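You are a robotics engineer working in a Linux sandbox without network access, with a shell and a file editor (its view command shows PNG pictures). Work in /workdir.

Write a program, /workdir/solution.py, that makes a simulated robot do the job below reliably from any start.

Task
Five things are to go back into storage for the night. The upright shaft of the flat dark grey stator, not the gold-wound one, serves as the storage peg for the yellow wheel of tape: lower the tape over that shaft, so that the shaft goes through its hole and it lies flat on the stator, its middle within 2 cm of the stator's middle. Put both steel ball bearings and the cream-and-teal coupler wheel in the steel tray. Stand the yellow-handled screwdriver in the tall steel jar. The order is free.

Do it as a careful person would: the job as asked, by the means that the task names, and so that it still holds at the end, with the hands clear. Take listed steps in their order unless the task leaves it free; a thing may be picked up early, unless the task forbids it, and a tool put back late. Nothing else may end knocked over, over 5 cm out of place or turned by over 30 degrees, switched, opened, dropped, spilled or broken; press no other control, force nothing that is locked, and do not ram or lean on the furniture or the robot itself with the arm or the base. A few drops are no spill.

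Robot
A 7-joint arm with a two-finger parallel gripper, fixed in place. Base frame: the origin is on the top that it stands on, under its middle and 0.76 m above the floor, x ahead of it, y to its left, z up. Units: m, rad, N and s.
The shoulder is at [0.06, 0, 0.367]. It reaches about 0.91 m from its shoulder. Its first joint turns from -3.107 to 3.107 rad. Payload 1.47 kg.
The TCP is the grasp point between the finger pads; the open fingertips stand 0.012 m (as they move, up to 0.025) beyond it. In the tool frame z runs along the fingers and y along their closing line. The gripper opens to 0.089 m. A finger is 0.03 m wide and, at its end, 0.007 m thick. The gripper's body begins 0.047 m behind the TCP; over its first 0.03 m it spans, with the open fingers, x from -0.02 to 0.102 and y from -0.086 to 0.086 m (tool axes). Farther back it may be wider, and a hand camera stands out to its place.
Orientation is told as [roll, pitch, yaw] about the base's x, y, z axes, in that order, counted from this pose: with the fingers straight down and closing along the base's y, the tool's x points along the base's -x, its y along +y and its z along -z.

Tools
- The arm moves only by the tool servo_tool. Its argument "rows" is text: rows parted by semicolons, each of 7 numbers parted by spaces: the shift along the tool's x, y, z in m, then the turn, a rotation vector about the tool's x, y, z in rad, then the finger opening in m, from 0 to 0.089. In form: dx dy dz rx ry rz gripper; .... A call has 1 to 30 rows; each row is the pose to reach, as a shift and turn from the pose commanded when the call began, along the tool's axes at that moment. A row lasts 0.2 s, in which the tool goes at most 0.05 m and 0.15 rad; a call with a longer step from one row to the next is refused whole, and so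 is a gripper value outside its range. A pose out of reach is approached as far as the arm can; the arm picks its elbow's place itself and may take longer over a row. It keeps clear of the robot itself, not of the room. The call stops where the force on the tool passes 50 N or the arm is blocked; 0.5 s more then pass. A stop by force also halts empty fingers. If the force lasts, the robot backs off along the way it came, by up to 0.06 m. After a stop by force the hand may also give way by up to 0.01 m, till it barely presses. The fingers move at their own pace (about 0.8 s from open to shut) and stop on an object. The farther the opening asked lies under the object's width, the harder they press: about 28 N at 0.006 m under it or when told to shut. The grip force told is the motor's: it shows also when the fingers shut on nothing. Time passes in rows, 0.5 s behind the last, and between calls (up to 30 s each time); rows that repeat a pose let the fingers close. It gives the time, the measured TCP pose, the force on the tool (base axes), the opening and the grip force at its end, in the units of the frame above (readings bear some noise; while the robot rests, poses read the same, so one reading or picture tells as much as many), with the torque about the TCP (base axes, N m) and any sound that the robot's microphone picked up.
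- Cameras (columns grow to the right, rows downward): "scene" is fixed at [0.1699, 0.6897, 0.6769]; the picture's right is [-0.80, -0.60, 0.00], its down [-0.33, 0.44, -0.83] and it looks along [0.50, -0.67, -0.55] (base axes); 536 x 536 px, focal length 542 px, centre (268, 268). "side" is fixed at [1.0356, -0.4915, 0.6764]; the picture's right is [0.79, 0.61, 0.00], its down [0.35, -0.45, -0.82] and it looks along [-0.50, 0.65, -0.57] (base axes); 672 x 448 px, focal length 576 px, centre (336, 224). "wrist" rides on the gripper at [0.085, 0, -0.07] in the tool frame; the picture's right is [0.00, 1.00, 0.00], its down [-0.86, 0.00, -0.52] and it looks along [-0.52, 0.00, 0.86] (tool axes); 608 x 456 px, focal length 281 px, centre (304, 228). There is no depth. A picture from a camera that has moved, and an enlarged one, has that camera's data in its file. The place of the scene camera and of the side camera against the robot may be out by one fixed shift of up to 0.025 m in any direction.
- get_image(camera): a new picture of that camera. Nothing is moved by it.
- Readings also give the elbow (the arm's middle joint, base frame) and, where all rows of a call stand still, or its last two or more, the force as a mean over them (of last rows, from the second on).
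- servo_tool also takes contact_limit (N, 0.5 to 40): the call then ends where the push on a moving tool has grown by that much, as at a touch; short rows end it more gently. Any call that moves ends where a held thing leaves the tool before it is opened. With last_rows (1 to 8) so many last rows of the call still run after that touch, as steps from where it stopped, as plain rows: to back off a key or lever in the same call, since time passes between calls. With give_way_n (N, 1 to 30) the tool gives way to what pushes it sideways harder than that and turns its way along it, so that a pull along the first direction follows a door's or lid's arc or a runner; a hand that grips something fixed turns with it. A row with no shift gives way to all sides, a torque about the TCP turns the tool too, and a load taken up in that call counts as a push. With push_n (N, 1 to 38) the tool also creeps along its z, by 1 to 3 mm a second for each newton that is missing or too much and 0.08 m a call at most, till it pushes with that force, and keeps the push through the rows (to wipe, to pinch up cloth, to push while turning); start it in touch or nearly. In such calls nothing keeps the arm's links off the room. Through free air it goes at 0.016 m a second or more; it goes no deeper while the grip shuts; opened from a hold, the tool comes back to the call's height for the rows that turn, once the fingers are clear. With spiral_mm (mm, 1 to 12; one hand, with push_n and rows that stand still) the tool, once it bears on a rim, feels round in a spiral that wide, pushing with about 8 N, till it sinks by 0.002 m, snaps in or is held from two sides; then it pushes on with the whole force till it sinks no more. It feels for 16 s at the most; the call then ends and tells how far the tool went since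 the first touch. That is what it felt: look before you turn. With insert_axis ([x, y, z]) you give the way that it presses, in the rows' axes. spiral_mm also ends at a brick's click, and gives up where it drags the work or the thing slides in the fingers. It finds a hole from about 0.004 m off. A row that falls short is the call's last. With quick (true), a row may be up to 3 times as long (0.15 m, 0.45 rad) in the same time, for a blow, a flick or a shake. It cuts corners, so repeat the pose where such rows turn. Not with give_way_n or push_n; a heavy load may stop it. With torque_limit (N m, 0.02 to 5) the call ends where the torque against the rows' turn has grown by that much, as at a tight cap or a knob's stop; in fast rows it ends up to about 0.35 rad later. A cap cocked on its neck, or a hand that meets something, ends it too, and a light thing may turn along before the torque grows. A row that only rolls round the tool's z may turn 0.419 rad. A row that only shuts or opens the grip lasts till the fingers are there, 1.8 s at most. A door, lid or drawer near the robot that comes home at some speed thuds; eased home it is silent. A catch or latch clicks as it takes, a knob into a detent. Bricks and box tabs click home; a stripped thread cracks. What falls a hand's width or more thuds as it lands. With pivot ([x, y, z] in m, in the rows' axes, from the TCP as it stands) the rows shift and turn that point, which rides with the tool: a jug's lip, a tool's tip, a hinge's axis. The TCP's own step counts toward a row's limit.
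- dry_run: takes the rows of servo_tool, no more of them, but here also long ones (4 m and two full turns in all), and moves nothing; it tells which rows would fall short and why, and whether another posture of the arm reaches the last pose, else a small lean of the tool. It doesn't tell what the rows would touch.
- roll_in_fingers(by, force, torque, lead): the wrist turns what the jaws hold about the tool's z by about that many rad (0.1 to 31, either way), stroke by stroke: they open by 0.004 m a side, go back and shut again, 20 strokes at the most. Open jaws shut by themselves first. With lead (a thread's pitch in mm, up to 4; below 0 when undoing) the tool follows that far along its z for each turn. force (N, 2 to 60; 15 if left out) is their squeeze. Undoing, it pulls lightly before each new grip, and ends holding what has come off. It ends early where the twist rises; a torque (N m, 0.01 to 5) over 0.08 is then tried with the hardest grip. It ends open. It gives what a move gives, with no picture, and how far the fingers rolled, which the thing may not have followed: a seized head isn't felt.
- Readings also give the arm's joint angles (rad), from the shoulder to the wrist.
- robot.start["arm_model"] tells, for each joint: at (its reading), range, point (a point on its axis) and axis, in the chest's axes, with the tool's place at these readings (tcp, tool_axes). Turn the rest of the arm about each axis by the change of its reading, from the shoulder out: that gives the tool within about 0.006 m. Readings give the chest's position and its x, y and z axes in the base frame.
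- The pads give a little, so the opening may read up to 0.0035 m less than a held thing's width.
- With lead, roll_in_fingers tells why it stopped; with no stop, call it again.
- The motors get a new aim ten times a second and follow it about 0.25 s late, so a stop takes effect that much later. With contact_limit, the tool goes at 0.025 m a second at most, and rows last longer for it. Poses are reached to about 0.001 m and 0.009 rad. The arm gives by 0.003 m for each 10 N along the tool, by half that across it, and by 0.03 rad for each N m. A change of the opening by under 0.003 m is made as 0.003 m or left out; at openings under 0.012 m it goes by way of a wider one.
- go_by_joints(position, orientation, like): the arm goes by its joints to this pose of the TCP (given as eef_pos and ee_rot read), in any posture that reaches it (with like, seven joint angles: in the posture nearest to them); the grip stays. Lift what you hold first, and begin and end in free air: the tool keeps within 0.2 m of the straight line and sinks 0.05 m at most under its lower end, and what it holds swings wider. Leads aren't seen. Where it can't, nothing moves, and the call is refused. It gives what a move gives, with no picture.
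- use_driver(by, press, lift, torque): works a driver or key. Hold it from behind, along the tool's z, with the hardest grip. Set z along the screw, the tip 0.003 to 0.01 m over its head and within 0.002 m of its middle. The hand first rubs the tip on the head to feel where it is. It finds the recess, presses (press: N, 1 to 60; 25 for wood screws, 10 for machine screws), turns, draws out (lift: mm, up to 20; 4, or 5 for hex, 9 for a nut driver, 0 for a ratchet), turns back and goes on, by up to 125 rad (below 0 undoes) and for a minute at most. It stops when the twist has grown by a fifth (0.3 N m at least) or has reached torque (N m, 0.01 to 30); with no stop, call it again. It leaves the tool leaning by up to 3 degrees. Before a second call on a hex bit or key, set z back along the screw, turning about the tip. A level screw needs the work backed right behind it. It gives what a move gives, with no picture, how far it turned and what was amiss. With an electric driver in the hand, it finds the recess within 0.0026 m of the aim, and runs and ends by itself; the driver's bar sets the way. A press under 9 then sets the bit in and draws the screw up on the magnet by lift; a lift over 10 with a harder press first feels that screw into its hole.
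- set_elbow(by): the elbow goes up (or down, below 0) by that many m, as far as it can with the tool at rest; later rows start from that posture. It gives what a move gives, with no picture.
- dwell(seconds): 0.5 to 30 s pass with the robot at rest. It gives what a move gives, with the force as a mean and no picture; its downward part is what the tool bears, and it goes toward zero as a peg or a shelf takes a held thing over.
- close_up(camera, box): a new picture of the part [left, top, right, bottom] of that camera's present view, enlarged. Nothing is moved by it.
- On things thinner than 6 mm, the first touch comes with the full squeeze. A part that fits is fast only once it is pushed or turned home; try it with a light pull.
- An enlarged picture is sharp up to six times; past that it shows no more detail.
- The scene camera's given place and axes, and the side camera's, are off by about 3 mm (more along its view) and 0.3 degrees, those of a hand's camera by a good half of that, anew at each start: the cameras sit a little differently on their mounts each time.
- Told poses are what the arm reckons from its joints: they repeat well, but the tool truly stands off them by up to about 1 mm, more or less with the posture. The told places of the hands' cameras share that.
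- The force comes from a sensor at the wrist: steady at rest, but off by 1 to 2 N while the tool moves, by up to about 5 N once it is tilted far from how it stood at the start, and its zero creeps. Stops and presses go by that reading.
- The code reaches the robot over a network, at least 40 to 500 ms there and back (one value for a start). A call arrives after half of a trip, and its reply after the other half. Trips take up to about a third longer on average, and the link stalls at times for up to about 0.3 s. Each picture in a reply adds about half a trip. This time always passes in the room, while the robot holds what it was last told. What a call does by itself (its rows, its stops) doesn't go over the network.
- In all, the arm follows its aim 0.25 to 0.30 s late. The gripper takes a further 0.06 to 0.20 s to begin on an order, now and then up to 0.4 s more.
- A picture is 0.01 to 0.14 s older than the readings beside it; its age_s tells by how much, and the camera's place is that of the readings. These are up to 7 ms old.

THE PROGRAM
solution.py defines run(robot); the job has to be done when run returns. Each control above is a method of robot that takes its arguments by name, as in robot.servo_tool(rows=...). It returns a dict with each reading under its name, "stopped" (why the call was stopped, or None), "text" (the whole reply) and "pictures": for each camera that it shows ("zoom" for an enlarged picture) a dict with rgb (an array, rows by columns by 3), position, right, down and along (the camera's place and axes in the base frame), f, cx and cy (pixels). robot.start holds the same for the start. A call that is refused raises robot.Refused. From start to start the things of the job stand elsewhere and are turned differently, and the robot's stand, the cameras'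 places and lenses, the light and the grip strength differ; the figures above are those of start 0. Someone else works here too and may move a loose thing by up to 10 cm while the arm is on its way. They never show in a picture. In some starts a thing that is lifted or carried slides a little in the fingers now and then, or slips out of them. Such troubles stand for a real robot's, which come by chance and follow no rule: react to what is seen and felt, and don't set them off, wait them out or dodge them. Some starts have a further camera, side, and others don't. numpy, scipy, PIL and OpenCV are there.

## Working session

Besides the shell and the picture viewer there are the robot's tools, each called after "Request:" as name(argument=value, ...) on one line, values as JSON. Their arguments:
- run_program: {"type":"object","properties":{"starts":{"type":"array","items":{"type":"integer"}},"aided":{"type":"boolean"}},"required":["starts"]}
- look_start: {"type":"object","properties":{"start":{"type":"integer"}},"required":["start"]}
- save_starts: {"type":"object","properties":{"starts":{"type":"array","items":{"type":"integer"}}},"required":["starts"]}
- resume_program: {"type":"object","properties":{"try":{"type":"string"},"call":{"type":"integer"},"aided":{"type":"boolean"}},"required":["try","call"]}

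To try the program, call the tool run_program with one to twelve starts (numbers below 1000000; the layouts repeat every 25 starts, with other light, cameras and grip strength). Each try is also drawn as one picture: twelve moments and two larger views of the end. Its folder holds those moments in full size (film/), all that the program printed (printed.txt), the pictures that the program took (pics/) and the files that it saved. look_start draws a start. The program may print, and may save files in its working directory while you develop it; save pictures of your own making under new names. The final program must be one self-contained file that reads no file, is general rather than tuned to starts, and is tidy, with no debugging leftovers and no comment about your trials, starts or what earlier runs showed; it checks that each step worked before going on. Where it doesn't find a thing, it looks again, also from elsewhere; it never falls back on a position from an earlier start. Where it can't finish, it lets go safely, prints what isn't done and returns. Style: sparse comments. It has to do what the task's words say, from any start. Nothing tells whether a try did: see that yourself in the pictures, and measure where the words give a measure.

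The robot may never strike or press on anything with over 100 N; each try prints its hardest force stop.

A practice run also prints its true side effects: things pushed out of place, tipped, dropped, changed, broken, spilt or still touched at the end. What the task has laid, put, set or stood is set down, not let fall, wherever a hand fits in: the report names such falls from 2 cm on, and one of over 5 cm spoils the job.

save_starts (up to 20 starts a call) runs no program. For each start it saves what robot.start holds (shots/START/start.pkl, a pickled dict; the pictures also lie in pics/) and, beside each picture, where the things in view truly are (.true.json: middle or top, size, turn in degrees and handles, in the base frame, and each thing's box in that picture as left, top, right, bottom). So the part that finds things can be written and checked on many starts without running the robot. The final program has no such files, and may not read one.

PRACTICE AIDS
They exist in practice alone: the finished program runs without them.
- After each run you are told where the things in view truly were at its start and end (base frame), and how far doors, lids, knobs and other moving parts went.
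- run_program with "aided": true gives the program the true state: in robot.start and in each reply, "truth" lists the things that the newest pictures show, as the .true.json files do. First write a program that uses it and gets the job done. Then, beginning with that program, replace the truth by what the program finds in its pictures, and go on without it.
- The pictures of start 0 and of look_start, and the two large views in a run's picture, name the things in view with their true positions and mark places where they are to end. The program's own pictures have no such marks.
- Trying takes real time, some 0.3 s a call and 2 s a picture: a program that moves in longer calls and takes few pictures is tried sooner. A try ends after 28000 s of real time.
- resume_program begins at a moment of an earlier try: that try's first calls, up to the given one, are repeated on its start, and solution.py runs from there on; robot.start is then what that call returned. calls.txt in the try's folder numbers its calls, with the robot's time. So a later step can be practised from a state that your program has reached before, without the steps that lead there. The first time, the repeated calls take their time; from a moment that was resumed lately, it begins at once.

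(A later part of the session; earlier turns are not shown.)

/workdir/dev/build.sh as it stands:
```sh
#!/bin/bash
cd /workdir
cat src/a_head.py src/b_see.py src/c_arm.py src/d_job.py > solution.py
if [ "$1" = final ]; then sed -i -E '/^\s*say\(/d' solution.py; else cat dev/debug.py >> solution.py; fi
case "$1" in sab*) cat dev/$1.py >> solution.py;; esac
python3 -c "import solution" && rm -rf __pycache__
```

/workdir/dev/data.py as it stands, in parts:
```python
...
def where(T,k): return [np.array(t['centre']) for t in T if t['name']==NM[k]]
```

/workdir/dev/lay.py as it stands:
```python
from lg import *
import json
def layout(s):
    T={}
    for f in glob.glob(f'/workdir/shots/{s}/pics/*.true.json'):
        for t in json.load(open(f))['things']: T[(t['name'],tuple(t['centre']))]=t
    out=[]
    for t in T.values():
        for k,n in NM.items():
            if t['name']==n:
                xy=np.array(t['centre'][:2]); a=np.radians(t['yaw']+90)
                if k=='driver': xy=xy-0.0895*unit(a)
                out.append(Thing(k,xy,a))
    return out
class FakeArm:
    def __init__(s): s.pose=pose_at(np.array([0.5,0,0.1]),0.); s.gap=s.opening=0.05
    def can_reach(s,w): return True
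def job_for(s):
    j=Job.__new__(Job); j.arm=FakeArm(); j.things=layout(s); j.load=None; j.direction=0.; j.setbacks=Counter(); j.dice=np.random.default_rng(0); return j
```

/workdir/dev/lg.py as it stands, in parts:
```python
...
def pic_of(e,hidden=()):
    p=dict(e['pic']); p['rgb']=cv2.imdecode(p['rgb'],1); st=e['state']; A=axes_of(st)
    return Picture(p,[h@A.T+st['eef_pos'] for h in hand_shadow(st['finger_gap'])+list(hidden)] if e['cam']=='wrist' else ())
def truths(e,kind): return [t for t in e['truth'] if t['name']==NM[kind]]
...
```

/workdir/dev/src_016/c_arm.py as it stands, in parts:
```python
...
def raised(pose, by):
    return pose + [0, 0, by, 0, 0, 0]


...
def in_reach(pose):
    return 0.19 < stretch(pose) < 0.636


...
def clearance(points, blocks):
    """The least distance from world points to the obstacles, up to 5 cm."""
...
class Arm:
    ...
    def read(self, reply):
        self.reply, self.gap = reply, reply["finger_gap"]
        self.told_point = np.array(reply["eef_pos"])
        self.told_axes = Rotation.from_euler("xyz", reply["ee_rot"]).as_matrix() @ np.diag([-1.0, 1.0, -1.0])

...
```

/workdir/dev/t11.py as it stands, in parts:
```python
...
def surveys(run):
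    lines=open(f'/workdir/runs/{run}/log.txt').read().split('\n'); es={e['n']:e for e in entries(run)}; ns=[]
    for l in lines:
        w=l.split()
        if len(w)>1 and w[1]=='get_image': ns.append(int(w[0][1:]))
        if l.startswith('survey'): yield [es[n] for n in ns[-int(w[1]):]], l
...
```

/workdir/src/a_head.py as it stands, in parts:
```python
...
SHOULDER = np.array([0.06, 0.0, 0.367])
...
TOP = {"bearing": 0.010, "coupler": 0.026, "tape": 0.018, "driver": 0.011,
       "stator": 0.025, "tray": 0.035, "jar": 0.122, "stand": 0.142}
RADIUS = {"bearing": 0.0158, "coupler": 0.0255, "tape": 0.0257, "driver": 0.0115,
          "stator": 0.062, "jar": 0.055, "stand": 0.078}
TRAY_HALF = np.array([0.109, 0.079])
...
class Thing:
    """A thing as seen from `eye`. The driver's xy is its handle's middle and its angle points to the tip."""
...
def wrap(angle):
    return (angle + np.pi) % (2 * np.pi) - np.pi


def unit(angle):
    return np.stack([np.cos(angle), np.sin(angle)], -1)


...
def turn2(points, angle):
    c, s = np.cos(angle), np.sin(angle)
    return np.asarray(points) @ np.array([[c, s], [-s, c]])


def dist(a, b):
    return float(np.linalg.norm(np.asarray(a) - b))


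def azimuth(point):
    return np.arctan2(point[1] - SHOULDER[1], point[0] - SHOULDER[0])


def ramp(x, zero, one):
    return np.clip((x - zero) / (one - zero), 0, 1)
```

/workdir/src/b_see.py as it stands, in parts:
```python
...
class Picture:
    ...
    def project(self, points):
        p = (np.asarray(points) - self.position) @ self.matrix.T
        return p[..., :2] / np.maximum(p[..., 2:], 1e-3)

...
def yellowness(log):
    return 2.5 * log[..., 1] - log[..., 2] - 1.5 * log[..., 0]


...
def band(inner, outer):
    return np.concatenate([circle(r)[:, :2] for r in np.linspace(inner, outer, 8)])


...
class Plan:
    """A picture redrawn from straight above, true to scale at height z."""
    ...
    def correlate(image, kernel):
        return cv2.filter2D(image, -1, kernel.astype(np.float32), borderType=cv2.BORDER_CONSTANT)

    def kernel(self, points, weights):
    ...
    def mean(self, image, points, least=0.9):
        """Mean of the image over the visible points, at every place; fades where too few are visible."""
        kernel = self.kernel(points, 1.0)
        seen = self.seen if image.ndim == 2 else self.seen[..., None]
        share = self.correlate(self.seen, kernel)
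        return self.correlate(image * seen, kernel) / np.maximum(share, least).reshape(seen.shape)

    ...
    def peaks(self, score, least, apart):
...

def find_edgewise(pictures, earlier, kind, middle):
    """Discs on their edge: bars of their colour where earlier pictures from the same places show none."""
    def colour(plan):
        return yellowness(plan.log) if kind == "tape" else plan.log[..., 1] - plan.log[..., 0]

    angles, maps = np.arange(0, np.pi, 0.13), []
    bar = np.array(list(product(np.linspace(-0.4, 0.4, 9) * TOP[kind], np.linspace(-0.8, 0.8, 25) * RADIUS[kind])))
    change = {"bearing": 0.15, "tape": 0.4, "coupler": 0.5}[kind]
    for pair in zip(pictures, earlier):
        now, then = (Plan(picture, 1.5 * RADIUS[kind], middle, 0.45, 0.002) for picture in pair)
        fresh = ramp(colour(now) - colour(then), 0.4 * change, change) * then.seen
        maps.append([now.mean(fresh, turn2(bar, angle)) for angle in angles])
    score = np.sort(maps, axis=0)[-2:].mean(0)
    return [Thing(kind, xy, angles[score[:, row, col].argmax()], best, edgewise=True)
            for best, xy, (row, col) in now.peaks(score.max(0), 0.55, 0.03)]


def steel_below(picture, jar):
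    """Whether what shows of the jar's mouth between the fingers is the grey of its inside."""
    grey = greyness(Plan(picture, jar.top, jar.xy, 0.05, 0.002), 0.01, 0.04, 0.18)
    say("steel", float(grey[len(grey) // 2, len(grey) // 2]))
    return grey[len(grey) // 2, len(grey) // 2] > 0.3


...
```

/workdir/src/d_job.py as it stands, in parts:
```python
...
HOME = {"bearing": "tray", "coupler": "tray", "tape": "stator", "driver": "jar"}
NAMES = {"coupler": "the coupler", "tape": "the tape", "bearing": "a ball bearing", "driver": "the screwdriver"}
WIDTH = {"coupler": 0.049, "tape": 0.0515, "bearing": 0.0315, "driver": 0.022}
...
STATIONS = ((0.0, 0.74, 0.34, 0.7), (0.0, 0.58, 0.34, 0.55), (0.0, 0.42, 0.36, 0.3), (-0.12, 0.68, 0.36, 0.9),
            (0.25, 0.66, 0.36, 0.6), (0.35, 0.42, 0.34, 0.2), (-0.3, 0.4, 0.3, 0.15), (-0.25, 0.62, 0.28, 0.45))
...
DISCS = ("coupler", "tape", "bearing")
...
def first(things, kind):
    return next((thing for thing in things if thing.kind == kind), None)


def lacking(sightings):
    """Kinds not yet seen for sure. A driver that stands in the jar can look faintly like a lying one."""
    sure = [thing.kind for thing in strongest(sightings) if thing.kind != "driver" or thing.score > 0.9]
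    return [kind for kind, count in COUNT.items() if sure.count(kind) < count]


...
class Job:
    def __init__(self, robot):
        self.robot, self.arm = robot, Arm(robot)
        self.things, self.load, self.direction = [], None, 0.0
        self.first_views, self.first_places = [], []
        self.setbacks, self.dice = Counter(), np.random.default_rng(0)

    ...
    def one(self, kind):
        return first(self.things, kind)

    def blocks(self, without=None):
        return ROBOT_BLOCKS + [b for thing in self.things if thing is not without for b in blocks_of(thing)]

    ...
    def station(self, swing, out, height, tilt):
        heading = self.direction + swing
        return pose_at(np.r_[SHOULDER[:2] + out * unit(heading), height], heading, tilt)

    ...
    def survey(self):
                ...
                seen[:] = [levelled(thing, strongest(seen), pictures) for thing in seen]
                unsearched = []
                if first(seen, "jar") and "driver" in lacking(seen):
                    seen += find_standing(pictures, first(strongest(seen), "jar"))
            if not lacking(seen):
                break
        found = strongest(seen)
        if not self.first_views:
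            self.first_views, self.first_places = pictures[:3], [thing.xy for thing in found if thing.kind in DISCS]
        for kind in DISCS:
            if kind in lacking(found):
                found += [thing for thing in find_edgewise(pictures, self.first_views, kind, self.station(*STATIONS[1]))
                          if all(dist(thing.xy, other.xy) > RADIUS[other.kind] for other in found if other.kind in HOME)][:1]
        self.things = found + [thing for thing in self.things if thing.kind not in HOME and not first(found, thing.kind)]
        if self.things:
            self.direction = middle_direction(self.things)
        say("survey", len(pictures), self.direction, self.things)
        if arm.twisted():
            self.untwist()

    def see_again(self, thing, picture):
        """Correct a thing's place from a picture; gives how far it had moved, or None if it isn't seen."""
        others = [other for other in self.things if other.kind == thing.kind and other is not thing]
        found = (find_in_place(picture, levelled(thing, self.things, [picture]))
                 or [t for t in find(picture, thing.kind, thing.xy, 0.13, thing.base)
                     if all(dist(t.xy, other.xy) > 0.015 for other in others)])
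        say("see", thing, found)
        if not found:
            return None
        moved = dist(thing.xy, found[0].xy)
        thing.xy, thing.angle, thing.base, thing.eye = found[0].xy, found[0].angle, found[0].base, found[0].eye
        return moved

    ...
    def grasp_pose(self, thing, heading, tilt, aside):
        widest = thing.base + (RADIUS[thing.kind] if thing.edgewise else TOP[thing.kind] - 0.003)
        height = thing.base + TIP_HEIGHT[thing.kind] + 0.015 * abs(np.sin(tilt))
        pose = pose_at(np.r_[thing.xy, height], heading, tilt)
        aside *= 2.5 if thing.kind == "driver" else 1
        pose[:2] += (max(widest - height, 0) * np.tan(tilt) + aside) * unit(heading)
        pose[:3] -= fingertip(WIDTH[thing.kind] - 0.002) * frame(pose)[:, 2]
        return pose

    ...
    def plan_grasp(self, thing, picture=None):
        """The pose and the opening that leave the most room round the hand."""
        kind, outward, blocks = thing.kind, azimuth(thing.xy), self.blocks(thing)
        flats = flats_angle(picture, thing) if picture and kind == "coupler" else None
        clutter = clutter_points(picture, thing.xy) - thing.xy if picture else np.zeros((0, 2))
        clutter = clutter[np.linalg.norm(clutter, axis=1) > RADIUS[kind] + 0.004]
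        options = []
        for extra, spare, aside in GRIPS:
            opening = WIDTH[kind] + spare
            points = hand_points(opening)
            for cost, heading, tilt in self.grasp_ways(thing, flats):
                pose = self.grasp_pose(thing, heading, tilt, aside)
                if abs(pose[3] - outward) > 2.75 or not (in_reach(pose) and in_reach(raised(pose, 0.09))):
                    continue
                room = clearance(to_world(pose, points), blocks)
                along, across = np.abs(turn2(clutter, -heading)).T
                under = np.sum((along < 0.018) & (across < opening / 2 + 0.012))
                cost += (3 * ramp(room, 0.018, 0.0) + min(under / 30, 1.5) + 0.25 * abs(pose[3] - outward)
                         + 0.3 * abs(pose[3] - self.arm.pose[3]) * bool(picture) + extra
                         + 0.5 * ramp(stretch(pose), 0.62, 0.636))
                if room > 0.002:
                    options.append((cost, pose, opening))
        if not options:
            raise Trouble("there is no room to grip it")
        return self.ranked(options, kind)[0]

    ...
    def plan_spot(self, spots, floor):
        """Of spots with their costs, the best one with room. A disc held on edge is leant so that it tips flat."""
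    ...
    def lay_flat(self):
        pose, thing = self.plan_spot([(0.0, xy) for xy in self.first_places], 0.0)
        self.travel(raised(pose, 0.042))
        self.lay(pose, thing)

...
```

```bash
cd /workdir/dev; cat > st.py <<'E'
# per survey: true state of the discs, and what the survey believed
from t11 import *
import re
for pat in sys.argv[1:]:
  for d in sorted(glob.glob('/workdir/runs/'+pat.replace('_','_start'))):
    run=d.split('/')[-1]; print(run); last=set()
    for es,l in surveys(run):
        T={(t['name'].split()[-1],tuple(t['centre']),t['yaw'],t.get('tilt')) for e in es for k in DISCS+('driver',) for t in truths(e,k)}
        for t in sorted(T):
            if last and not any(t[0]==u[0] and dist(t[1],np.array(u[1]))<0.003 for u in last):
                kind={'roll':'tape','screwdriver':'driver'}.get(t[0],t[0])
                bel=[m for m in re.findall(kind+r'\(([-\d.]+),([-\d.]+) ([^)]*)\)',l) if dist(t[1][:2],np.array([float(m[0]),float(m[1])]))<(0.12 if kind=='driver' else 0.04)]
                print('  #%d(%d)'%(es[0]['n'],len(es)),kind,list(t[1]),'yaw',t[2],'tilt',t[3],'|',*[' '.join(b) for b in bel])
        last=T|{u for u in last if not any(u[0]==t[0] for t in T)}
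E
python3 st.py '017_*'
```

```text
017_start1
  #23(3) bearing [0.607, 0.0, 0.005] yaw -158.0 tilt 180 | 0.6100 -0.0004 a0.00 s0.99 b0.000
  #41(3) bearing [0.641, 0.097, 0.005] yaw 174.0 tilt 0 | 0.6407 0.0977 a0.00 s0.99 b0.000
  #59(3) bearing [0.644, -0.003, 0.04] yaw 171.0 tilt 0 | 0.6455 -0.0043 a0.00 s0.93 b0.035
  #77(3) bearing [0.7, 0.023, 0.009] yaw -81.0 tilt 0 | 0.7019 0.0217 a0.00 s0.97 b0.004
  #95(3) bearing [0.743, -0.022, 0.009] yaw 175.0 tilt 0 | 0.7448 -0.0225 a0.00 s0.96 b0.004
  #113(10) coupler [0.566, 0.023, 0.013] yaw -2.0 tilt 180 | 0.5676 0.0279 a2.99 s0.95 b0.000 EDGE
  #143(10) coupler [0.795, 0.019, 0.017] yaw -12.0 tilt 180 |
  #175(10) tape [0.566, 0.019, 0.009] yaw -7.0 tilt 180 | 0.5662 0.0178 a0.00 s0.98 b0.000
  #207(10) tape [0.573, 0.0, 0.009] yaw -82.0 tilt 0 | 0.5752 -0.0016 a0.00 s0.98 b0.000
  #240(10) tape [0.493, 0.284, 0.034] yaw -88.0 tilt 0 | 0.4921 0.2831 a0.00 s0.98 b0.025
017_start16
  #23(3) bearing [0.579, 0.054, 0.005] yaw -96.0 tilt 180 | 0.5788 0.0498 a0.00 s0.99 b0.000
  #41(3) bearing [0.654, 0.113, 0.005] yaw 83.0 tilt 0 | 0.6545 0.1094 a0.00 s0.99 b0.000
  #61(3) bearing [0.574, -0.028, 0.005] yaw 111.0 tilt 180 | 0.5745 -0.0317 a0.00 s0.99 b0.000
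  #79(3) bearing [0.668, 0.01, 0.009] yaw 80.0 tilt 0 | 0.6688 0.0059 a0.00 s0.98 b0.004
  #97(3) bearing [0.703, -0.047, 0.009] yaw 110.0 tilt 180 | 0.7041 -0.0504 a0.00 s0.97 b0.004
  #115(10) coupler [0.577, 0.035, 0.022] yaw -127.0 tilt 81 | 0.5834 0.0339 a2.99 s0.61 b0.000 EDGE
  #145(10) coupler [0.77, -0.009, 0.026] yaw -121.0 tilt 81 |
  #179(10) tape [0.556, 0.076, 0.009] yaw 84.0 tilt 180 | 0.5548 0.0717 a0.00 s0.99 b0.000
  #211(12) tape [0.582, 0.006, 0.025] yaw 76.0 tilt 90 |
017_start2
  #23(3) bearing [0.692, -0.004, 0.005] yaw -69.0 tilt 180 | 0.6884 -0.0057 a0.00 s0.99 b0.000
  #41(3) bearing [0.76, 0.057, 0.005] yaw 85.0 tilt 180 | 0.7595 0.0566 a0.00 s0.99 b0.000
  #59(3) bearing [0.697, -0.04, 0.005] yaw -111.0 tilt 0 | 0.6933 -0.0415 a0.00 s0.99 b0.000
  #93(2) bearing [0.782, -0.019, 0.009] yaw -118.0 tilt 0 | 0.7793 -0.0198 a0.00 s0.98 b0.004
  #127(10) coupler [0.695, -0.069, 0.023] yaw 123.0 tilt 82 | 0.6929 -0.0613 a0.65 s0.90 b0.000 EDGE
  #157(10) coupler [0.855, 0.0, 0.027] yaw 122.0 tilt 82 | 0.8547 0.0058 a0.65 s0.61 b0.000 EDGE
  #189(12) tape [0.723, -0.095, 0.025] yaw 127.0 tilt 90 | 0.7177 -0.0896 a0.65 s0.94 b0.000 EDGE
  #222(10) tape [0.394, 0.175, 0.011] yaw 134.0 tilt 4 | 0.3926 0.1723 a0.00 s0.99 b0.000
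  #256(12) tape [0.691, -0.01, 0.025] yaw 88.0 tilt 90 | 0.6902 -0.0101 a0.00 s1.00 b0.000 EDGE
  #289(10) tape [0.403, 0.155, 0.011] yaw 167.0 tilt 5 | 0.4013 0.1522 a0.00 s0.99 b0.000
  #322(10) tape [0.602, 0.187, 0.034] yaw 137.0 tilt 0 | 0.5986 0.1838 a0.00 s0.99 b0.025
017_start3
  #24(3) bearing [0.548, -0.014, 0.005] yaw -25.0 tilt 180 | 0.5494 -0.0131 a0.00 s0.99 b0.000
  #43(3) bearing [0.554, 0.119, 0.005] yaw -113.0 tilt 180 | 0.5543 0.1196 a0.00 s0.99 b0.000
  #61(3) bearing [0.573, 0.017, 0.005] yaw -63.0 tilt 0 | 0.5494 -0.0129 a0.00 s0.99 b0.000 0.5738 0.0174 a0.00 s0.97 b0.000
  #61(3) coupler [0.554, 0.057, 0.013] yaw 41.0 tilt 0 | 0.5544 0.0597 a0.00 s0.89 b0.000
  #79(3) bearing [0.666, -0.02, 0.009] yaw -25.0 tilt 180 | 0.6660 -0.0182 a0.00 s0.98 b0.004
  #133(10) coupler [0.642, 0.112, 0.023] yaw 9.0 tilt 82 | 0.6409 0.1082 a1.56 s0.82 b0.000 EDGE
  #163(10) coupler [0.731, 0.014, 0.027] yaw -4.0 tilt 82 | 0.7263 0.0098 a1.43 s0.57 b0.000 EDGE
  #197(12) tape [0.636, 0.086, 0.027] yaw -101.0 tilt 58 | 0.6321 0.0765 a1.43 s0.97 b0.000 EDGE
  #339(12) bearing [0.758, -0.043, 0.009] yaw -144.0 tilt 0 | 0.7592 -0.0417 a0.00 s0.97 b0.004
017_start8
  #21(3) bearing [0.353, -0.35, 0.005] yaw -90.0 tilt 0 | 0.3531 -0.3492 a0.00 s0.99 b0.000
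  #39(3) bearing [0.39, -0.445, 0.005] yaw 178.0 tilt 180 | 0.3900 -0.4438 a0.00 s0.99 b0.000
  #57(3) bearing [0.374, -0.442, 0.005] yaw -94.0 tilt 0 | 0.3740 -0.4404 a0.00 s0.99 b0.000
  #75(3) bearing [0.386, -0.446, 0.005] yaw -170.0 tilt 180 | 0.3862 -0.4448 a0.00 s0.99 b0.000
  #92(3) bearing [0.432, -0.513, 0.009] yaw -173.0 tilt 180 | 0.4314 -0.5111 a0.00 s0.99 b0.004
  #110(3) bearing [0.478, -0.462, 0.009] yaw -3.0 tilt 0 | 0.4771 -0.4601 a0.00 s0.97 b0.004
  #128(10) coupler [0.427, -0.345, 0.013] yaw 48.0 tilt 180 | 0.4297 -0.3420 a2.47 s0.92 b0.000 EDGE
  #158(10) coupler [0.493, -0.516, 0.017] yaw 52.0 tilt 180 | 0.4937 -0.5086 a2.86 s0.79 b0.000 EDGE
  #191(12) tape [0.551, -0.419, 0.025] yaw 128.0 tilt 90 | 0.5490 -0.4177 a0.65 s1.00 b0.000 EDGE
  #252(10) tape [0.497, -0.244, 0.009] yaw -175.0 tilt 180 | 0.4966 -0.2431 a0.00 s0.99 b0.000
  #284(12) tape [0.428, -0.398, 0.025] yaw -133.0 tilt 90 | 0.4276 -0.3968 a2.34 s1.00 b0.000 EDGE
  #319(10) tape [0.367, -0.369, 0.009] yaw -176.0 tilt 180 | 0.3669 -0.3679 a0.00 s0.99 b0.000
  #352(10) tape [0.547, -0.143, 0.034] yaw -137.0 tilt 180 | 0.5469 -0.1430 a0.00 s0.99 b0.025
```

```bash
cd /workdir/dev; grep -B9 "not in the fingers" ../runs/017_start2/log.txt | cut -c1-210; echo; grep -B9 "not in the fingers" ../runs/017_start8/log.txt | cut -c1-210; python3 - <<'E'
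from t11 import *
ims=[]
for run,n,c,half in (('017_start16',211,(0.582,0.006,0.025),0.07),('017_start3',197,(0.636,0.086,0.027),0.07),('017_start1',143,(0.795,0.019,0.017),0.07),('017_start16',145,(0.77,-0.009,0.026),0.07)):
    es=[es for es,l in surveys(run) if es[0]['n']==n][0][:10]; row=[]
    for e in es:
        P=pic_of(e); uv=P.project(np.array(c)); r=half*P.focal/dist(c,P.position)
        im=cv2.imdecode(e['pic']['rgb'],1)[...,::-1]
        M=np.array([[r/75,0,uv[0]-r],[0,r/75,uv[1]-r]])
        row.append(cv2.warpAffine(im,M,(150,150),flags=cv2.WARP_INVERSE_MAP|cv2.INTER_CUBIC))
    ims.append(np.hstack(row))
cv2.imwrite('../v/a.png',np.vstack(ims))
E
```

```text
survey 3 0.1870 [stand(0.7837,0.3401 a0.00 s1.07 b0.000) tray(0.8372,-0.0262 a0.31 s1.02 b0.000) stator(0.5980,0.1841 a0.00 s1.02 b0.000) coupler(0.6231,0.0420 a0.00 s0.99 b0.000) bearing(0.7595,0.0565 a0.00 s0
 #64 servo t 125.7000 [0.7590 0.0597 0.1287] F [0.2000 0.0000 0.1000] gap 0.0889 0N q [-0.1, 1.1, 0.4, 0.9, -0.4, 1.2, 1.7] ez 0.45 
 #65 get_image wrist 
see bearing(0.7595,0.0565 a0.00 s0.99 b0.000) [bearing(0.7589,0.0572 a0.00 s0.99 b0.000)]
grasp [0.7428, 0.0686, 0.0304, -0.6183, 0.36, 0.0] 0.0455
 #66 servo t 130.5000 [0.7426 0.0689 0.0733] F [-0.2000 -0.3000 -0.5000] gap 0.0448 0N q [-0.1, 1.0, 0.4, 1.4, -0.9, 0.7, 1.4] ez 0.49 
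 #67 servo t 133.7000 [0.7425 0.0690 0.0298] F [0.1000 -0.4000 -0.5000] gap 0.0448 0N q [-0.1, 1.1, 0.3, 1.4, -1.0, 0.6, 1.4] ez 0.46 
 #68 servo t 134.9000 [0.7433 0.0690 0.0322] F [0.5000 -0.1000 2.1000] gap 0.0194 0N q [-0.1, 1.1, 0.3, 1.4, -1.0, 0.6, 1.4] ez 0.46 
 #69 get_image wrist 
TROUBLE bearing it is not in the fingers True

 #82 servo t 185.3000 [0.3854 -0.4453 0.0698] F [-0.3000 0.0000 0.1000] gap 0.0515 0N q [1.6, -0.9, -2.4, 1.8, -0.8, 0.8, 0.3] ez 0.53 
 #83 servo t 188.9000 [0.3856 -0.4450 0.0276] F [0.2000 0.1000 -0.4000] gap 0.0515 0N q [1.6, -0.9, -2.5, 1.8, -0.9, 0.7, 0.4] ez 0.50 
 #84 servo t 190.6000 [0.3856 -0.4448 0.0277] F [0.1000 0.2000 -0.1000] gap 0.0316 28N q [1.6, -0.9, -2.5, 1.8, -0.9, 0.7, 0.4] ez 0.50 
 #85 get_image wrist 
load [0.0, 0.0, 0.0267] [0.0, 0.0, -1.0] True
 #86 servo t 192.9000 [0.3853 -0.4447 0.0729] F [-0.1000 -0.1000 -0.7000] gap 0.0316 27N q [1.5, -0.9, -2.4, 1.8, -0.8, 0.8, 0.3] ez 0.53 
spot [0.4221, -0.5188, 0.0307, -0.6614, 0.0, 0.0]
 #87 servo t 195.0000 [0.4222 -0.5187 0.0734] F [0.0000 0.0000 -0.3000] gap 0.0244 2N q [1.7, -1.1, -2.4, 1.4, -0.8, 0.9, 0.1] ez 0.48 
 #88 get_image wrist 
TROUBLE bearing it is not in the fingers True
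```

View /workdir/v/a.png

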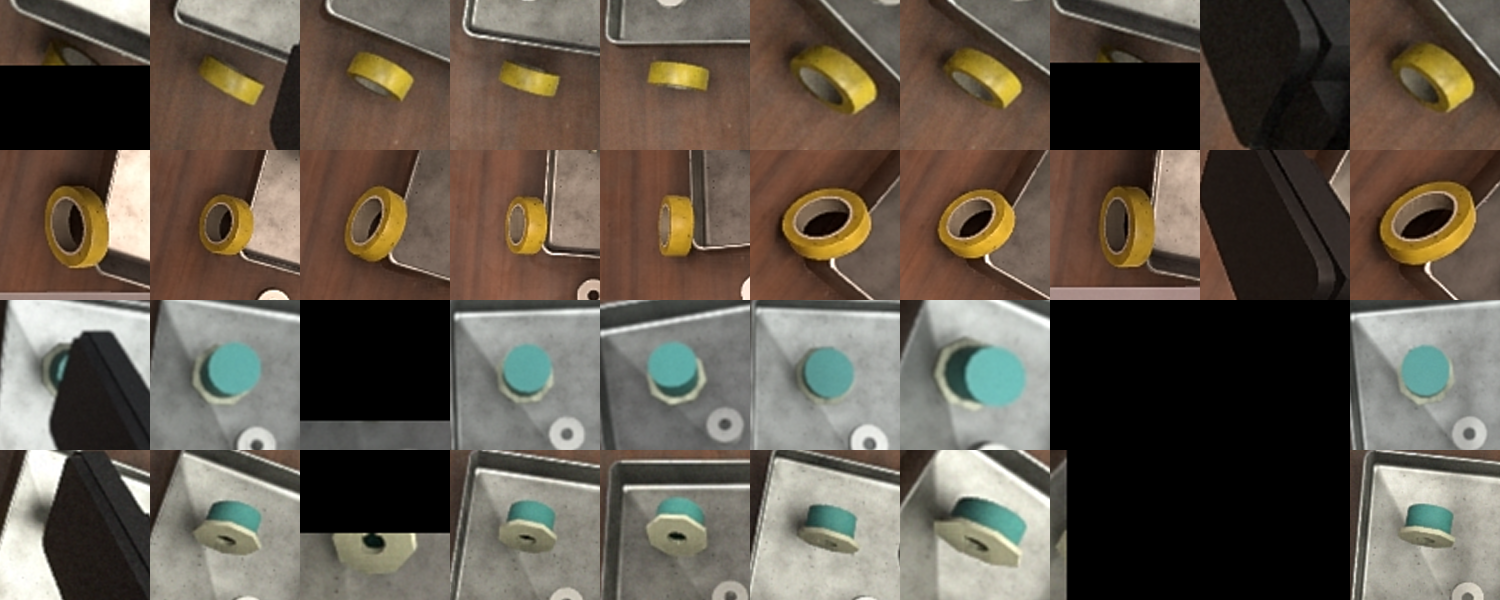

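```bash
cd /workdir; python3 - <<'E'
def sub(f,a,b):
    s=open(f).read(); assert s.count(a)==1,(f,a,s.count(a)); open(f,'w').write(s.replace(a,b))
S,J='src/b_see.py','src/d_job.py'
s=open(S).read(); a=s.index("def find_edgewise"); b=s.index("def steel_below")
s=s[:a]+'''def find_edgewise(pictures, earlier, kind, middle):
    """Discs on their edge: short bars of their colour where the earlier pictures show none."""
    def colour(plan):
        return yellowness(plan.log) if kind == "tape" else plan.log[..., 1] - plan.log[..., 0]

    def blend(plans, channel, least):
        return sum(channel(plan) * plan.seen for plan in plans) / np.maximum(sum(plan.seen for plan in plans), least)

    radius, change = RADIUS[kind], {"bearing": 0.15, "tape": 0.4, "coupler": 0.45}[kind]
    now, then = ([Plan(view, 1.5 * radius, middle, 0.45, 0.002) for view in views] for views in (pictures, earlier))
    before, grid = blend(then, colour, 1), now[0]
    fresh = blend(now, lambda plan: ramp(colour(plan) - before, 0.4 * change, change), 2) * (before != 0)
    bar = np.array(list(product(np.linspace(-0.4, 0.4, 9) * TOP[kind], np.linspace(-0.8, 0.8, 25) * radius)))
    angles = np.arange(0, np.pi, 0.13)
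    maps = np.array([grid.correlate(fresh, grid.kernel(turn2(bar, angle), 1.0)) for angle in angles])
    score = maps.max(0) - grid.correlate(fresh, grid.kernel(band(1.2 * radius, 1.8 * radius), 1.0))
    return [Thing(kind, xy, angles[maps[:, row, col].argmax()], best, edgewise=True)
            for best, xy, (row, col) in grid.peaks(score, 0.2, 0.03)]


'''+s[b:]
open(S,'w').write(s)
E
cd dev; cat > t12.py <<'E'
from t11 import *
for d in sorted(glob.glob('/workdir/runs/01[5-9]_*')):
    run=d.split('/')[-1]; S=list(surveys(run)); first_=[pic_of(e) for e in S[0][0]]; done=set(); n=0
    for es,l in S[1:]:
        if len(es)<10: continue
        T={k:{(tuple(t['centre']),t['yaw'],t.get('tilt')) for e in es for t in truths(e,k)} for k in DISCS+('driver',)}
        key=tuple(sorted((k,tuple(np.round(t[0],2))) for k in DISCS for t in T[k] if 20<(t[2] or 0)<160 or (k=='coupler' and t[2]>20)))
        if key in done: continue
        done.add(key); P=[pic_of(e) for e in es]; dr=float(l.split()[2]); mid=SHOULDER[:2]+0.58*unit(dr)
        for k in DISCS:
            f=find_edgewise(P,first_,k,mid); pos=[t for t in T[k] if 20<(t[2] or 0)<160 or (k=='coupler' and t[2]>20)]
            out=''
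            for t in pos:
                h=[x for x in f if dist(x.xy,np.array(t[0][:2]))<0.02]
                out+=' POS tilt %d: '%t[2]+('s%.2f err %s da %d'%(h[0].score,((h[0].xy-t[0][:2])*1000).round(),np.degrees(wrap(2*(h[0].angle-np.radians(t[1]+90)))/2)) if h else 'MISS')
            neg=[x for x in f if all(dist(x.xy,np.array(t[0][:2]))>RADIUS[kk]+0.005 for kk in DISCS for t in T[kk])]
            if out or neg: print(run,es[0]['n'],k,out,'| FP',[(x.xy.round(2).tolist(),round(x.score,2)) for x in neg[:3]])
E
python3 t12.py
```

```text
015_start28 23 coupler  | FP [([0.53, 0.56], 0.27), ([0.86, 0.6], 0.26), ([0.69, 0.32], 0.25)]
015_start28 23 tape  | FP [([0.41, 0.01], 0.5), ([0.86, 0.6], 0.46), ([0.92, 0.47], 0.4)]
015_start28 23 bearing  POS tilt 90: s0.92 err [ 0. -0.] da -1 | FP [([0.77, 0.4], 0.56), ([0.88, 0.61], 0.55), ([0.75, 0.35], 0.51)]
015_start31 89 coupler  POS tilt 75: s0.81 err [6. 6.] da 7 | FP [([0.72, 0.36], 0.33), ([0.75, 0.35], 0.31), ([0.45, 0.39], 0.27)]
015_start31 89 tape  | FP [([0.43, 0.39], 0.52), ([0.46, 0.4], 0.48), ([0.97, 0.46], 0.46)]
015_start31 89 bearing  | FP [([0.8, 0.36], 0.68), ([0.57, 0.51], 0.68), ([0.21, 0.43], 0.65)]
017_start1 113 coupler  POS tilt 180: s0.91 err [2. 2.] da 31 | FP [([0.52, 0.55], 0.36), ([0.73, 0.34], 0.31), ([0.99, 0.26], 0.29)]
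017_start1 113 tape  | FP [([0.99, 0.26], 0.55), ([0.52, 0.55], 0.46), ([0.93, 0.47], 0.42)]
017_start1 113 bearing  | FP [([0.94, 0.49], 0.58), ([0.75, 0.36], 0.57), ([0.77, 0.41], 0.55)]
017_start1 143 coupler  POS tilt 180: s0.88 err [-2.  2.] da -18 | FP [([0.52, 0.55], 0.35), ([0.73, 0.34], 0.35), ([0.7, 0.34], 0.3)]
017_start1 143 tape  | FP [([0.99, 0.26], 0.49), ([0.52, 0.55], 0.44), ([0.93, 0.47], 0.37)]
017_start1 143 bearing  | FP [([0.75, 0.36], 0.66), ([0.29, 0.48], 0.62), ([0.51, 0.57], 0.58)]
017_start16 115 coupler  POS tilt 81: s0.84 err [ 5. -4.] da 20 | FP [([0.7, 0.31], 0.45), ([0.65, 0.43], 0.33), ([0.5, 0.55], 0.3)]
017_start16 115 tape  | FP [([0.63, 0.49], 0.54), ([0.41, 0.01], 0.51), ([0.92, 0.47], 0.45)]
017_start16 115 bearing  | FP [([0.78, 0.38], 0.71), ([0.62, 0.5], 0.63), ([0.93, 0.49], 0.59)]
017_start16 145 coupler  POS tilt 81: s0.59 err [ 7. -3.] da 22 | FP [([0.7, 0.31], 0.44), ([0.66, 0.43], 0.33), ([0.5, 0.55], 0.32)]
017_start16 145 tape  | FP [([0.63, 0.49], 0.53), ([0.41, 0.01], 0.5), ([0.92, 0.47], 0.46)]
017_start16 145 bearing  | FP [([0.78, 0.38], 0.7), ([0.64, 0.5], 0.62), ([0.93, 0.49], 0.62)]
017_start16 211 coupler  POS tilt 81: s0.56 err [ 7. -3.] da 22 | FP [([0.54, 0.56], 0.38), ([0.7, 0.31], 0.37), ([0.65, 0.43], 0.32)]
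017_start16 211 tape  POS tilt 90: s0.97 err [-0. -1.] da 5 | FP [([0.41, 0.01], 0.53), ([0.54, 0.56], 0.46), ([0.92, 0.47], 0.46)]
017_start16 211 bearing  | FP [([0.78, 0.38], 0.71), ([0.93, 0.49], 0.61), ([0.73, 0.36], 0.58)]
017_start2 127 coupler  POS tilt 82: s0.87 err [0. 5.] da 4 | FP [([1.06, 0.27], 0.28), ([0.77, 0.25], 0.28), ([0.81, 0.46], 0.25)]
017_start2 127 tape  | FP [([0.7, 0.28], 0.48), ([1.02, 0.46], 0.4), ([1.08, 0.26], 0.39)]
017_start2 127 bearing  | FP [([0.38, 0.46], 0.72), ([0.27, 0.42], 0.58), ([0.88, 0.36], 0.54)]
017_start2 157 coupler  POS tilt 82: s0.65 err [0. 5.] da 5 | FP [([0.81, 0.46], 0.3), ([0.77, 0.25], 0.3), ([0.83, 0.33], 0.29)]
017_start2 157 tape  | FP [([0.7, 0.28], 0.47), ([1.02, 0.46], 0.43), ([0.63, 0.55], 0.39)]
017_start2 157 bearing  | FP [([0.38, 0.46], 0.82), ([0.27, 0.42], 0.66), ([0.88, 0.36], 0.62)]
017_start2 189 coupler  POS tilt 82: s0.65 err [-1.  7.] da 5 | FP [([1.07, 0.26], 0.31), ([0.83, 0.33], 0.26), ([0.8, 0.46], 0.25)]
017_start2 189 tape  POS tilt 90: s0.90 err [-4.  4.] da 0 | FP [([0.7, 0.28], 0.51), ([1.08, 0.26], 0.44), ([1.02, 0.46], 0.38)]
017_start2 189 bearing  | FP [([0.38, 0.46], 0.84), ([0.27, 0.42], 0.61), ([0.88, 0.36], 0.54)]
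017_start2 256 coupler  POS tilt 82: s0.66 err [-1.  7.] da 5 | FP [([0.64, 0.56], 0.34), ([0.71, 0.42], 0.25), ([0.83, 0.33], 0.25)]
017_start2 256 tape  POS tilt 90: s0.98 err [-1.  2.] da 0 | FP [([0.7, 0.28], 0.47), ([0.64, 0.56], 0.39), ([1.02, 0.46], 0.37)]
017_start2 256 bearing  | FP [([0.38, 0.46], 0.67), ([0.26, 0.42], 0.54), ([0.9, 0.45], 0.53)]
017_start3 133 coupler  POS tilt 82: s0.84 err [ 1. -4.] da -2 | FP [([0.69, 0.32], 0.36), ([0.53, 0.56], 0.28), ([0.98, 0.27], 0.26)]
017_start3 133 tape  | FP [([0.41, 0.01], 0.44), ([0.92, 0.47], 0.41), ([0.86, 0.6], 0.4)]
017_start3 133 bearing  | FP [([0.78, 0.4], 0.54), ([0.75, 0.35], 0.51), ([0.63, 0.51], 0.51)]
017_start3 163 coupler  POS tilt 82: s0.63 err [-4. -4.] da -4 | FP [([0.68, 0.34], 0.35), ([0.98, 0.28], 0.25), ([0.53, 0.56], 0.23)]
017_start3 163 tape  | FP [([0.41, 0.01], 0.43), ([0.86, 0.6], 0.42), ([0.92, 0.47], 0.4)]
017_start3 163 bearing  | FP [([0.78, 0.4], 0.54), ([0.75, 0.35], 0.51), ([0.63, 0.51], 0.5)]
017_start3 197 coupler  POS tilt 82: s0.62 err [-4. -4.] da -4 | FP [([0.54, 0.56], 0.42), ([0.68, 0.34], 0.36), ([0.38, 0.18], 0.28)]
017_start3 197 tape  POS tilt 58: s0.85 err [-2. -9.] da -87 | FP [([0.54, 0.56], 0.49), ([0.3, 0.38], 0.45), ([0.41, 0.01], 0.42)]
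017_start3 197 bearing  | FP [([0.29, 0.47], 0.57), ([0.78, 0.4], 0.54), ([0.75, 0.35], 0.54)]
017_start8 128 coupler  POS tilt 180: s0.85 err [1. 0.] da -18 | FP [([0.75, -0.26], 0.4), ([0.88, -0.51], 0.33), ([0.39, -0.14], 0.23)]
017_start8 128 tape  | FP [([0.88, -0.51], 0.47), ([0.58, -0.02], 0.43), ([0.53, 0.02], 0.37)]
017_start8 128 bearing  | FP [([0.78, -0.26], 0.6), ([0.89, -0.52], 0.59), ([0.54, 0.02], 0.57)]
017_start8 158 coupler  POS tilt 180: s0.78 err [0. 6.] da 45 | FP [([0.75, -0.26], 0.4), ([0.88, -0.51], 0.33), ([0.58, -0.01], 0.24)]
017_start8 158 tape  | FP [([0.58, -0.01], 0.46), ([0.88, -0.51], 0.44), ([0.53, 0.02], 0.38)]
017_start8 158 bearing  | FP [([0.77, -0.26], 0.6), ([0.54, 0.02], 0.58), ([0.72, 0.0], 0.54)]
017_start8 191 coupler  POS tilt 180: s0.78 err [-0.  8.] da 45 | FP [([0.75, -0.26], 0.38), ([0.88, -0.51], 0.33), ([0.58, -0.01], 0.3)]
017_start8 191 tape  POS tilt 90: s0.97 err [-2.  1.] da 0 | FP [([0.58, -0.01], 0.55), ([0.53, 0.02], 0.46), ([0.88, -0.52], 0.44)]
017_start8 191 bearing  | FP [([0.78, -0.26], 0.68), ([0.8, -0.06], 0.65), ([0.6, 0.02], 0.62)]
017_start8 284 coupler  POS tilt 180: s0.78 err [-1.  7.] da 52 | FP [([0.75, -0.26], 0.38), ([0.88, -0.51], 0.33), ([0.57, -0.01], 0.29)]
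017_start8 284 tape  POS tilt 90: s0.98 err [1. 1.] da -2 | FP [([0.58, -0.01], 0.54), ([0.53, 0.02], 0.45), ([0.88, -0.51], 0.44)]
017_start8 284 bearing  | FP [([0.77, -0.26], 0.67), ([0.8, -0.06], 0.63), ([0.6, 0.02], 0.61)]
```

```bash
cd /workdir; python3 - <<'E'
def sub(f,a,b):
    s=open(f).read(); assert s.count(a)==1,(f,a,s.count(a)); open(f,'w').write(s.replace(a,b))
S,J='src/b_see.py','src/d_job.py'
s=open(S).read(); a=s.index("def find_edgewise"); b=s.index("def steel_below")
s=s[:a]+'''def find_edgewise(pictures, earlier, kind, middle):
    """Discs on their edge: short bars of their colour where none of the earlier pictures shows it."""
    def colour(plan):
        channel = yellowness(plan.log) if kind == "tape" else plan.log[..., 1] - plan.log[..., 0]
        return np.where(plan.seen > 0, channel, -9)

    radius, change = RADIUS[kind], {"bearing": 0.13, "tape": 0.35, "coupler": 0.3}[kind]
    now, then = ([Plan(view, 1.5 * radius, middle, 0.45, 0.002) for view in views] for views in (pictures, earlier))
    before, grid = np.max([colour(plan) for plan in then], axis=0), now[0]
    fresh = sum(ramp(colour(plan) - before, 0.4 * change, change) for plan in now) * (before > -9)
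    fresh /= np.maximum(sum(plan.seen for plan in now), 2)
    bar = np.array(list(product(np.linspace(-0.4, 0.4, 9) * TOP[kind], np.linspace(-0.8, 0.8, 25) * radius)))
    angles = np.arange(0, np.pi, 0.13)
    maps = np.array([grid.correlate(fresh, grid.kernel(turn2(bar, angle), 1.0)) for angle in angles])
    score = maps.max(0) - grid.correlate(fresh, grid.kernel(band(1.2 * radius, 1.8 * radius), 1.0))
    return [Thing(kind, xy, angles[maps[:, row, col].argmax()], best, edgewise=True)
            for best, xy, (row, col) in grid.peaks(score, 0.2, 0.03)]


'''+s[b:]
open(S,'w').write(s)
E
cd dev; sed -i 's/for x in neg\[:3\]/for x in neg[:2]/' t12.py; python3 t12.py | awk '/POS/ || /\], 0\.[4-9]/' | cut -c1-150
```

```text
015_start28 23 tape  | FP [([0.41, 0.4], 0.42), ([0.93, 0.47], 0.4)]
015_start28 23 bearing  POS tilt 90: s0.92 err [ 0. -1.] da -1 | FP [([0.67, 0.36], 0.52), ([0.36, 0.4], 0.5)]
015_start31 89 coupler  POS tilt 75: s0.84 err [6. 5.] da 7 | FP [([0.72, 0.36], 0.4), ([0.43, 0.39], 0.38)]
015_start31 89 tape  | FP [([0.43, 0.39], 0.54), ([0.97, 0.46], 0.49)]
015_start31 89 bearing  | FP [([0.73, 0.36], 0.7), ([0.21, 0.43], 0.66)]
017_start1 113 coupler  POS tilt 180: s0.92 err [2. 3.] da 31 | FP [([0.99, 0.26], 0.39), ([0.52, 0.55], 0.39)]
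017_start1 113 tape  | FP [([0.99, 0.26], 0.58), ([0.52, 0.55], 0.46)]
017_start1 113 bearing  | FP [([0.75, 0.36], 0.63), ([0.94, 0.49], 0.61)]
017_start1 143 coupler  POS tilt 180: s0.94 err [-1.  2.] da -18 | FP [([0.74, 0.35], 0.41), ([0.68, 0.35], 0.4)]
017_start1 143 tape  | FP [([0.99, 0.26], 0.51), ([0.52, 0.55], 0.45)]
017_start1 143 bearing  | FP [([0.75, 0.36], 0.75), ([0.68, 0.48], 0.66)]
017_start16 115 coupler  POS tilt 81: s0.90 err [ 4. -4.] da 20 | FP [([0.66, 0.43], 0.43), ([0.7, 0.3], 0.42)]
017_start16 115 tape  | FP [([0.63, 0.49], 0.54), ([0.92, 0.47], 0.49)]
017_start16 115 bearing  | FP [([0.62, 0.5], 0.7), ([0.69, 0.45], 0.65)]
017_start16 145 coupler  POS tilt 81: s0.67 err [ 7. -3.] da 22 | FP [([0.65, 0.43], 0.43), ([0.69, 0.44], 0.42)]
017_start16 145 tape  | FP [([0.63, 0.49], 0.53), ([0.92, 0.47], 0.49)]
017_start16 145 bearing  | FP [([0.62, 0.5], 0.69), ([0.69, 0.45], 0.67)]
017_start16 211 coupler  POS tilt 81: s0.64 err [ 8. -3.] da 22 | FP [([0.65, 0.43], 0.45), ([0.68, 0.44], 0.43)]
017_start16 211 tape  POS tilt 90: s0.98 err [-0. -1.] da 5 | FP [([0.92, 0.47], 0.49), ([0.41, 0.0], 0.46)]
017_start16 211 bearing  | FP [([0.69, 0.45], 0.66), ([0.93, 0.49], 0.63)]
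017_start2 127 coupler  POS tilt 82: s0.90 err [0. 5.] da 4 | FP [([1.07, 0.26], 0.33), ([0.8, 0.46], 0.31)]
017_start2 127 tape  | FP [([1.02, 0.46], 0.43), ([1.08, 0.26], 0.41)]
017_start2 127 bearing  | FP [([0.82, 0.47], 0.65), ([0.27, 0.42], 0.6)]
017_start2 157 coupler  POS tilt 82: s0.74 err [1. 5.] da 5 | FP [([0.8, 0.46], 0.36), ([0.77, 0.45], 0.31)]
017_start2 157 tape  | FP [([1.02, 0.46], 0.45), ([0.8, 0.29], 0.42)]
017_start2 157 bearing  | FP [([0.82, 0.47], 0.73), ([0.82, 0.34], 0.72)]
017_start2 189 coupler  POS tilt 82: s0.74 err [-0.  7.] da 5 | FP [([1.07, 0.26], 0.36), ([0.8, 0.46], 0.31)]
017_start2 189 tape  POS tilt 90: s0.92 err [-4.  4.] da 0 | FP [([1.08, 0.26], 0.45), ([1.02, 0.46], 0.4)]
017_start2 189 bearing  | FP [([0.82, 0.47], 0.65), ([0.27, 0.42], 0.62)]
017_start2 256 coupler  POS tilt 82: s0.75 err [-0.  7.] da 5 | FP [([0.64, 0.56], 0.29), ([0.74, 0.33], 0.28)]
017_start2 256 tape  POS tilt 90: s0.98 err [-1.  2.] da 0 | FP [([1.02, 0.46], 0.39), ([0.74, 0.32], 0.37)]
017_start2 256 bearing  | FP [([0.52, 0.56], 0.55), ([0.26, 0.42], 0.54)]
017_start3 133 coupler  POS tilt 82: s0.89 err [ 0. -3.] da -2 | FP [([0.68, 0.34], 0.42), ([0.66, 0.45], 0.33)]
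017_start3 133 tape  | FP [([0.93, 0.47], 0.41), ([0.99, 0.27], 0.39)]
017_start3 133 bearing  | FP [([0.65, 0.44], 0.55), ([0.67, 0.36], 0.51)]
017_start3 163 coupler  POS tilt 82: s0.74 err [-3. -4.] da -4 | FP [([0.68, 0.34], 0.42), ([0.66, 0.45], 0.33)]
017_start3 163 tape  | FP [([0.93, 0.47], 0.4), ([0.7, 0.29], 0.37)]
017_start3 163 bearing  | FP [([0.65, 0.44], 0.54), ([0.67, 0.36], 0.51)]
017_start3 197 coupler  POS tilt 82: s0.73 err [-4. -5.] da -4 | FP [([0.68, 0.34], 0.45), ([0.54, 0.56], 0.42)]
017_start3 197 tape  POS tilt 58: s0.85 err [-2. -9.] da -87 | FP [([0.54, 0.56], 0.48), ([0.3, 0.38], 0.46)]
017_start3 197 bearing  | FP [([0.65, 0.44], 0.6), ([0.67, 0.36], 0.6)]
017_start8 128 coupler  POS tilt 180: s0.86 err [1. 0.] da -33 | FP [([0.75, -0.25], 0.48), ([0.88, -0.51], 0.38)]
017_start8 128 tape  | FP [([0.88, -0.51], 0.48), ([0.58, -0.01], 0.45)]
017_start8 128 bearing  | FP [([0.75, -0.22], 0.65), ([0.89, -0.52], 0.62)]
017_start8 158 coupler  POS tilt 180: s0.88 err [0. 5.] da 45 | FP [([0.75, -0.25], 0.49), ([0.88, -0.51], 0.37)]
017_start8 158 tape  | FP [([0.58, -0.01], 0.49), ([0.88, -0.51], 0.45)]
017_start8 158 bearing  | FP [([0.75, -0.22], 0.66), ([0.77, -0.26], 0.62)]
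017_start8 191 coupler  POS tilt 180: s0.86 err [-0.  7.] da 45 | FP [([0.75, -0.26], 0.45), ([0.88, -0.51], 0.37)]
017_start8 191 tape  POS tilt 90: s0.97 err [-2.  1.] da 0 | FP [([0.58, -0.01], 0.57), ([0.53, 0.02], 0.47)]
017_start8 191 bearing  | FP [([0.77, -0.26], 0.63), ([0.6, 0.02], 0.62)]
017_start8 284 coupler  POS tilt 180: s0.86 err [-1.  7.] da 52 | FP [([0.75, -0.26], 0.45), ([0.88, -0.51], 0.37)]
017_start8 284 tape  POS tilt 90: s0.98 err [1. 1.] da -2 | FP [([0.58, -0.01], 0.55), ([0.53, 0.02], 0.47)]
017_start8 284 bearing  | FP [([0.77, -0.26], 0.62), ([0.83, -0.14], 0.61)]
```

```bash
cd /workdir; python3 - <<'E'
def sub(f,a,b):
    s=open(f).read(); assert s.count(a)==1,(f,a,s.count(a)); open(f,'w').write(s.replace(a,b))
S,J='src/b_see.py','src/d_job.py'
sub(S,"grid.peaks(score, 0.2, 0.03)","grid.peaks(score, 0.6, 0.03)")
sub(J,"self.first_views, self.first_places = [], []","self.first_views, self.first_discs = [], []")
sub(J,'''            self.first_views, self.first_places = pictures[:3], [thing.xy for thing in found if thing.kind in DISCS]
        for kind in DISCS:
            if kind in lacking(found):
                found += [thing for thing in find_edgewise(pictures, self.first_views, kind, self.station(*STATIONS[1]))
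                          if all(dist(thing.xy, other.xy) > RADIUS[other.kind] for other in found if other.kind in HOME)][:1]
        self.things = found + [thing for thing in self.things if thing.kind not in HOME and not first(found, thing.kind)]
''','''            self.first_views, self.first_discs = pictures, [thing for thing in found if thing.kind in DISCS]
        self.things = found + [thing for thing in self.things if thing.kind not in HOME and not first(found, thing.kind)]
        for kind in DISCS:
            if kind in lacking(found) and self.one(HOME[kind]) and self.first_discs:
                self.things += self.find_tipped(kind, pictures)[:1]
''')
sub(J,'''    def see_again(self''','''    def find_tipped(self, kind, pictures):
        """A disc that slipped may stand on its edge, somewhere near the way to its home."""
        ways = np.concatenate([np.linspace(disc.xy, self.one(HOME[kind]).xy, 10) for disc in self.first_discs])
        return [thing for thing in find_edgewise(pictures, self.first_views, kind, ways.mean(0))
                if np.linalg.norm(ways - thing.xy, axis=1).min() < 0.12
                and clearance(np.array([[*thing.xy, 0.0]]), self.blocks(self.one("tray"))) > 0]

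    def see_again(self''')
sub(J,"self.plan_spot([(0.0, xy) for xy in self.first_places], 0.0)","self.plan_spot([(2.0 * (disc.kind == \"bearing\"), disc.xy) for disc in self.first_discs], 0.0)")
sub(J,'''        aside *= 2.5 if thing.kind == "driver" else 1
''','''        aside *= 2.5 if thing.kind == "driver" else 1.6 if thing.edgewise else 1
''')
sub(J,'''                if abs(pose[3] - outward) > 2.75 or not (in_reach(pose) and in_reach(raised(pose, 0.09))):
                    continue
''','''                shallow = kind == "bearing" and not thing.edgewise and aside * tilt < -0.0013
                if shallow or abs(pose[3] - outward) > 2.75 or not (in_reach(pose) and in_reach(raised(pose, 0.09))):
                    continue
''')
E
dev/build.sh sab2; cd dev; python3 - <<'E'
# how often a bearing beside the tray can be gripped
from lay import *
import time
rng=np.random.default_rng(1); res=Counter(); t0=time.time()
for s in range(0,25,2):
    j=job_for(s); tray=j.one('tray'); j.things=[t for t in j.things if t.kind not in ('bearing','coupler','tape')]
    for _ in range(8):
        while True:
            gap=rng.uniform(0,0.03); local=rng.uniform(-1,1,2)*TRAY_HALF; k=rng.integers(2); local[k]=np.sign(local[k])*(TRAY_HALF[k]+0.0158+gap)
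            xy=tray.xy+turn2(local,tray.angle)
            if azimuth(xy)>azimuth(tray.xy)-0.08 and dist(xy,SHOULDER[:2])<dist(tray.xy,SHOULDER[:2])-0.03: break
        b=Thing('bearing',xy); j.things.append(b)
        try: p,o=j.plan_grasp(b); res['ok']+=1
        except Trouble: res['no']+=1; print(s,xy.round(3),round(gap,3),round(dist(xy,SHOULDER[:2]),3))
        j.things.remove(b)
print(res,time.time()-t0)
E
```

```text
2 [0.782 0.07 ] 0.016 0.725
14 [0.711 0.106] 0.022 0.66
14 [0.696 0.114] 0.029 0.646
14 [0.727 0.091] 0.006 0.673
Counter({'ok': 100, 'no': 4}) 67.99568128585815
```

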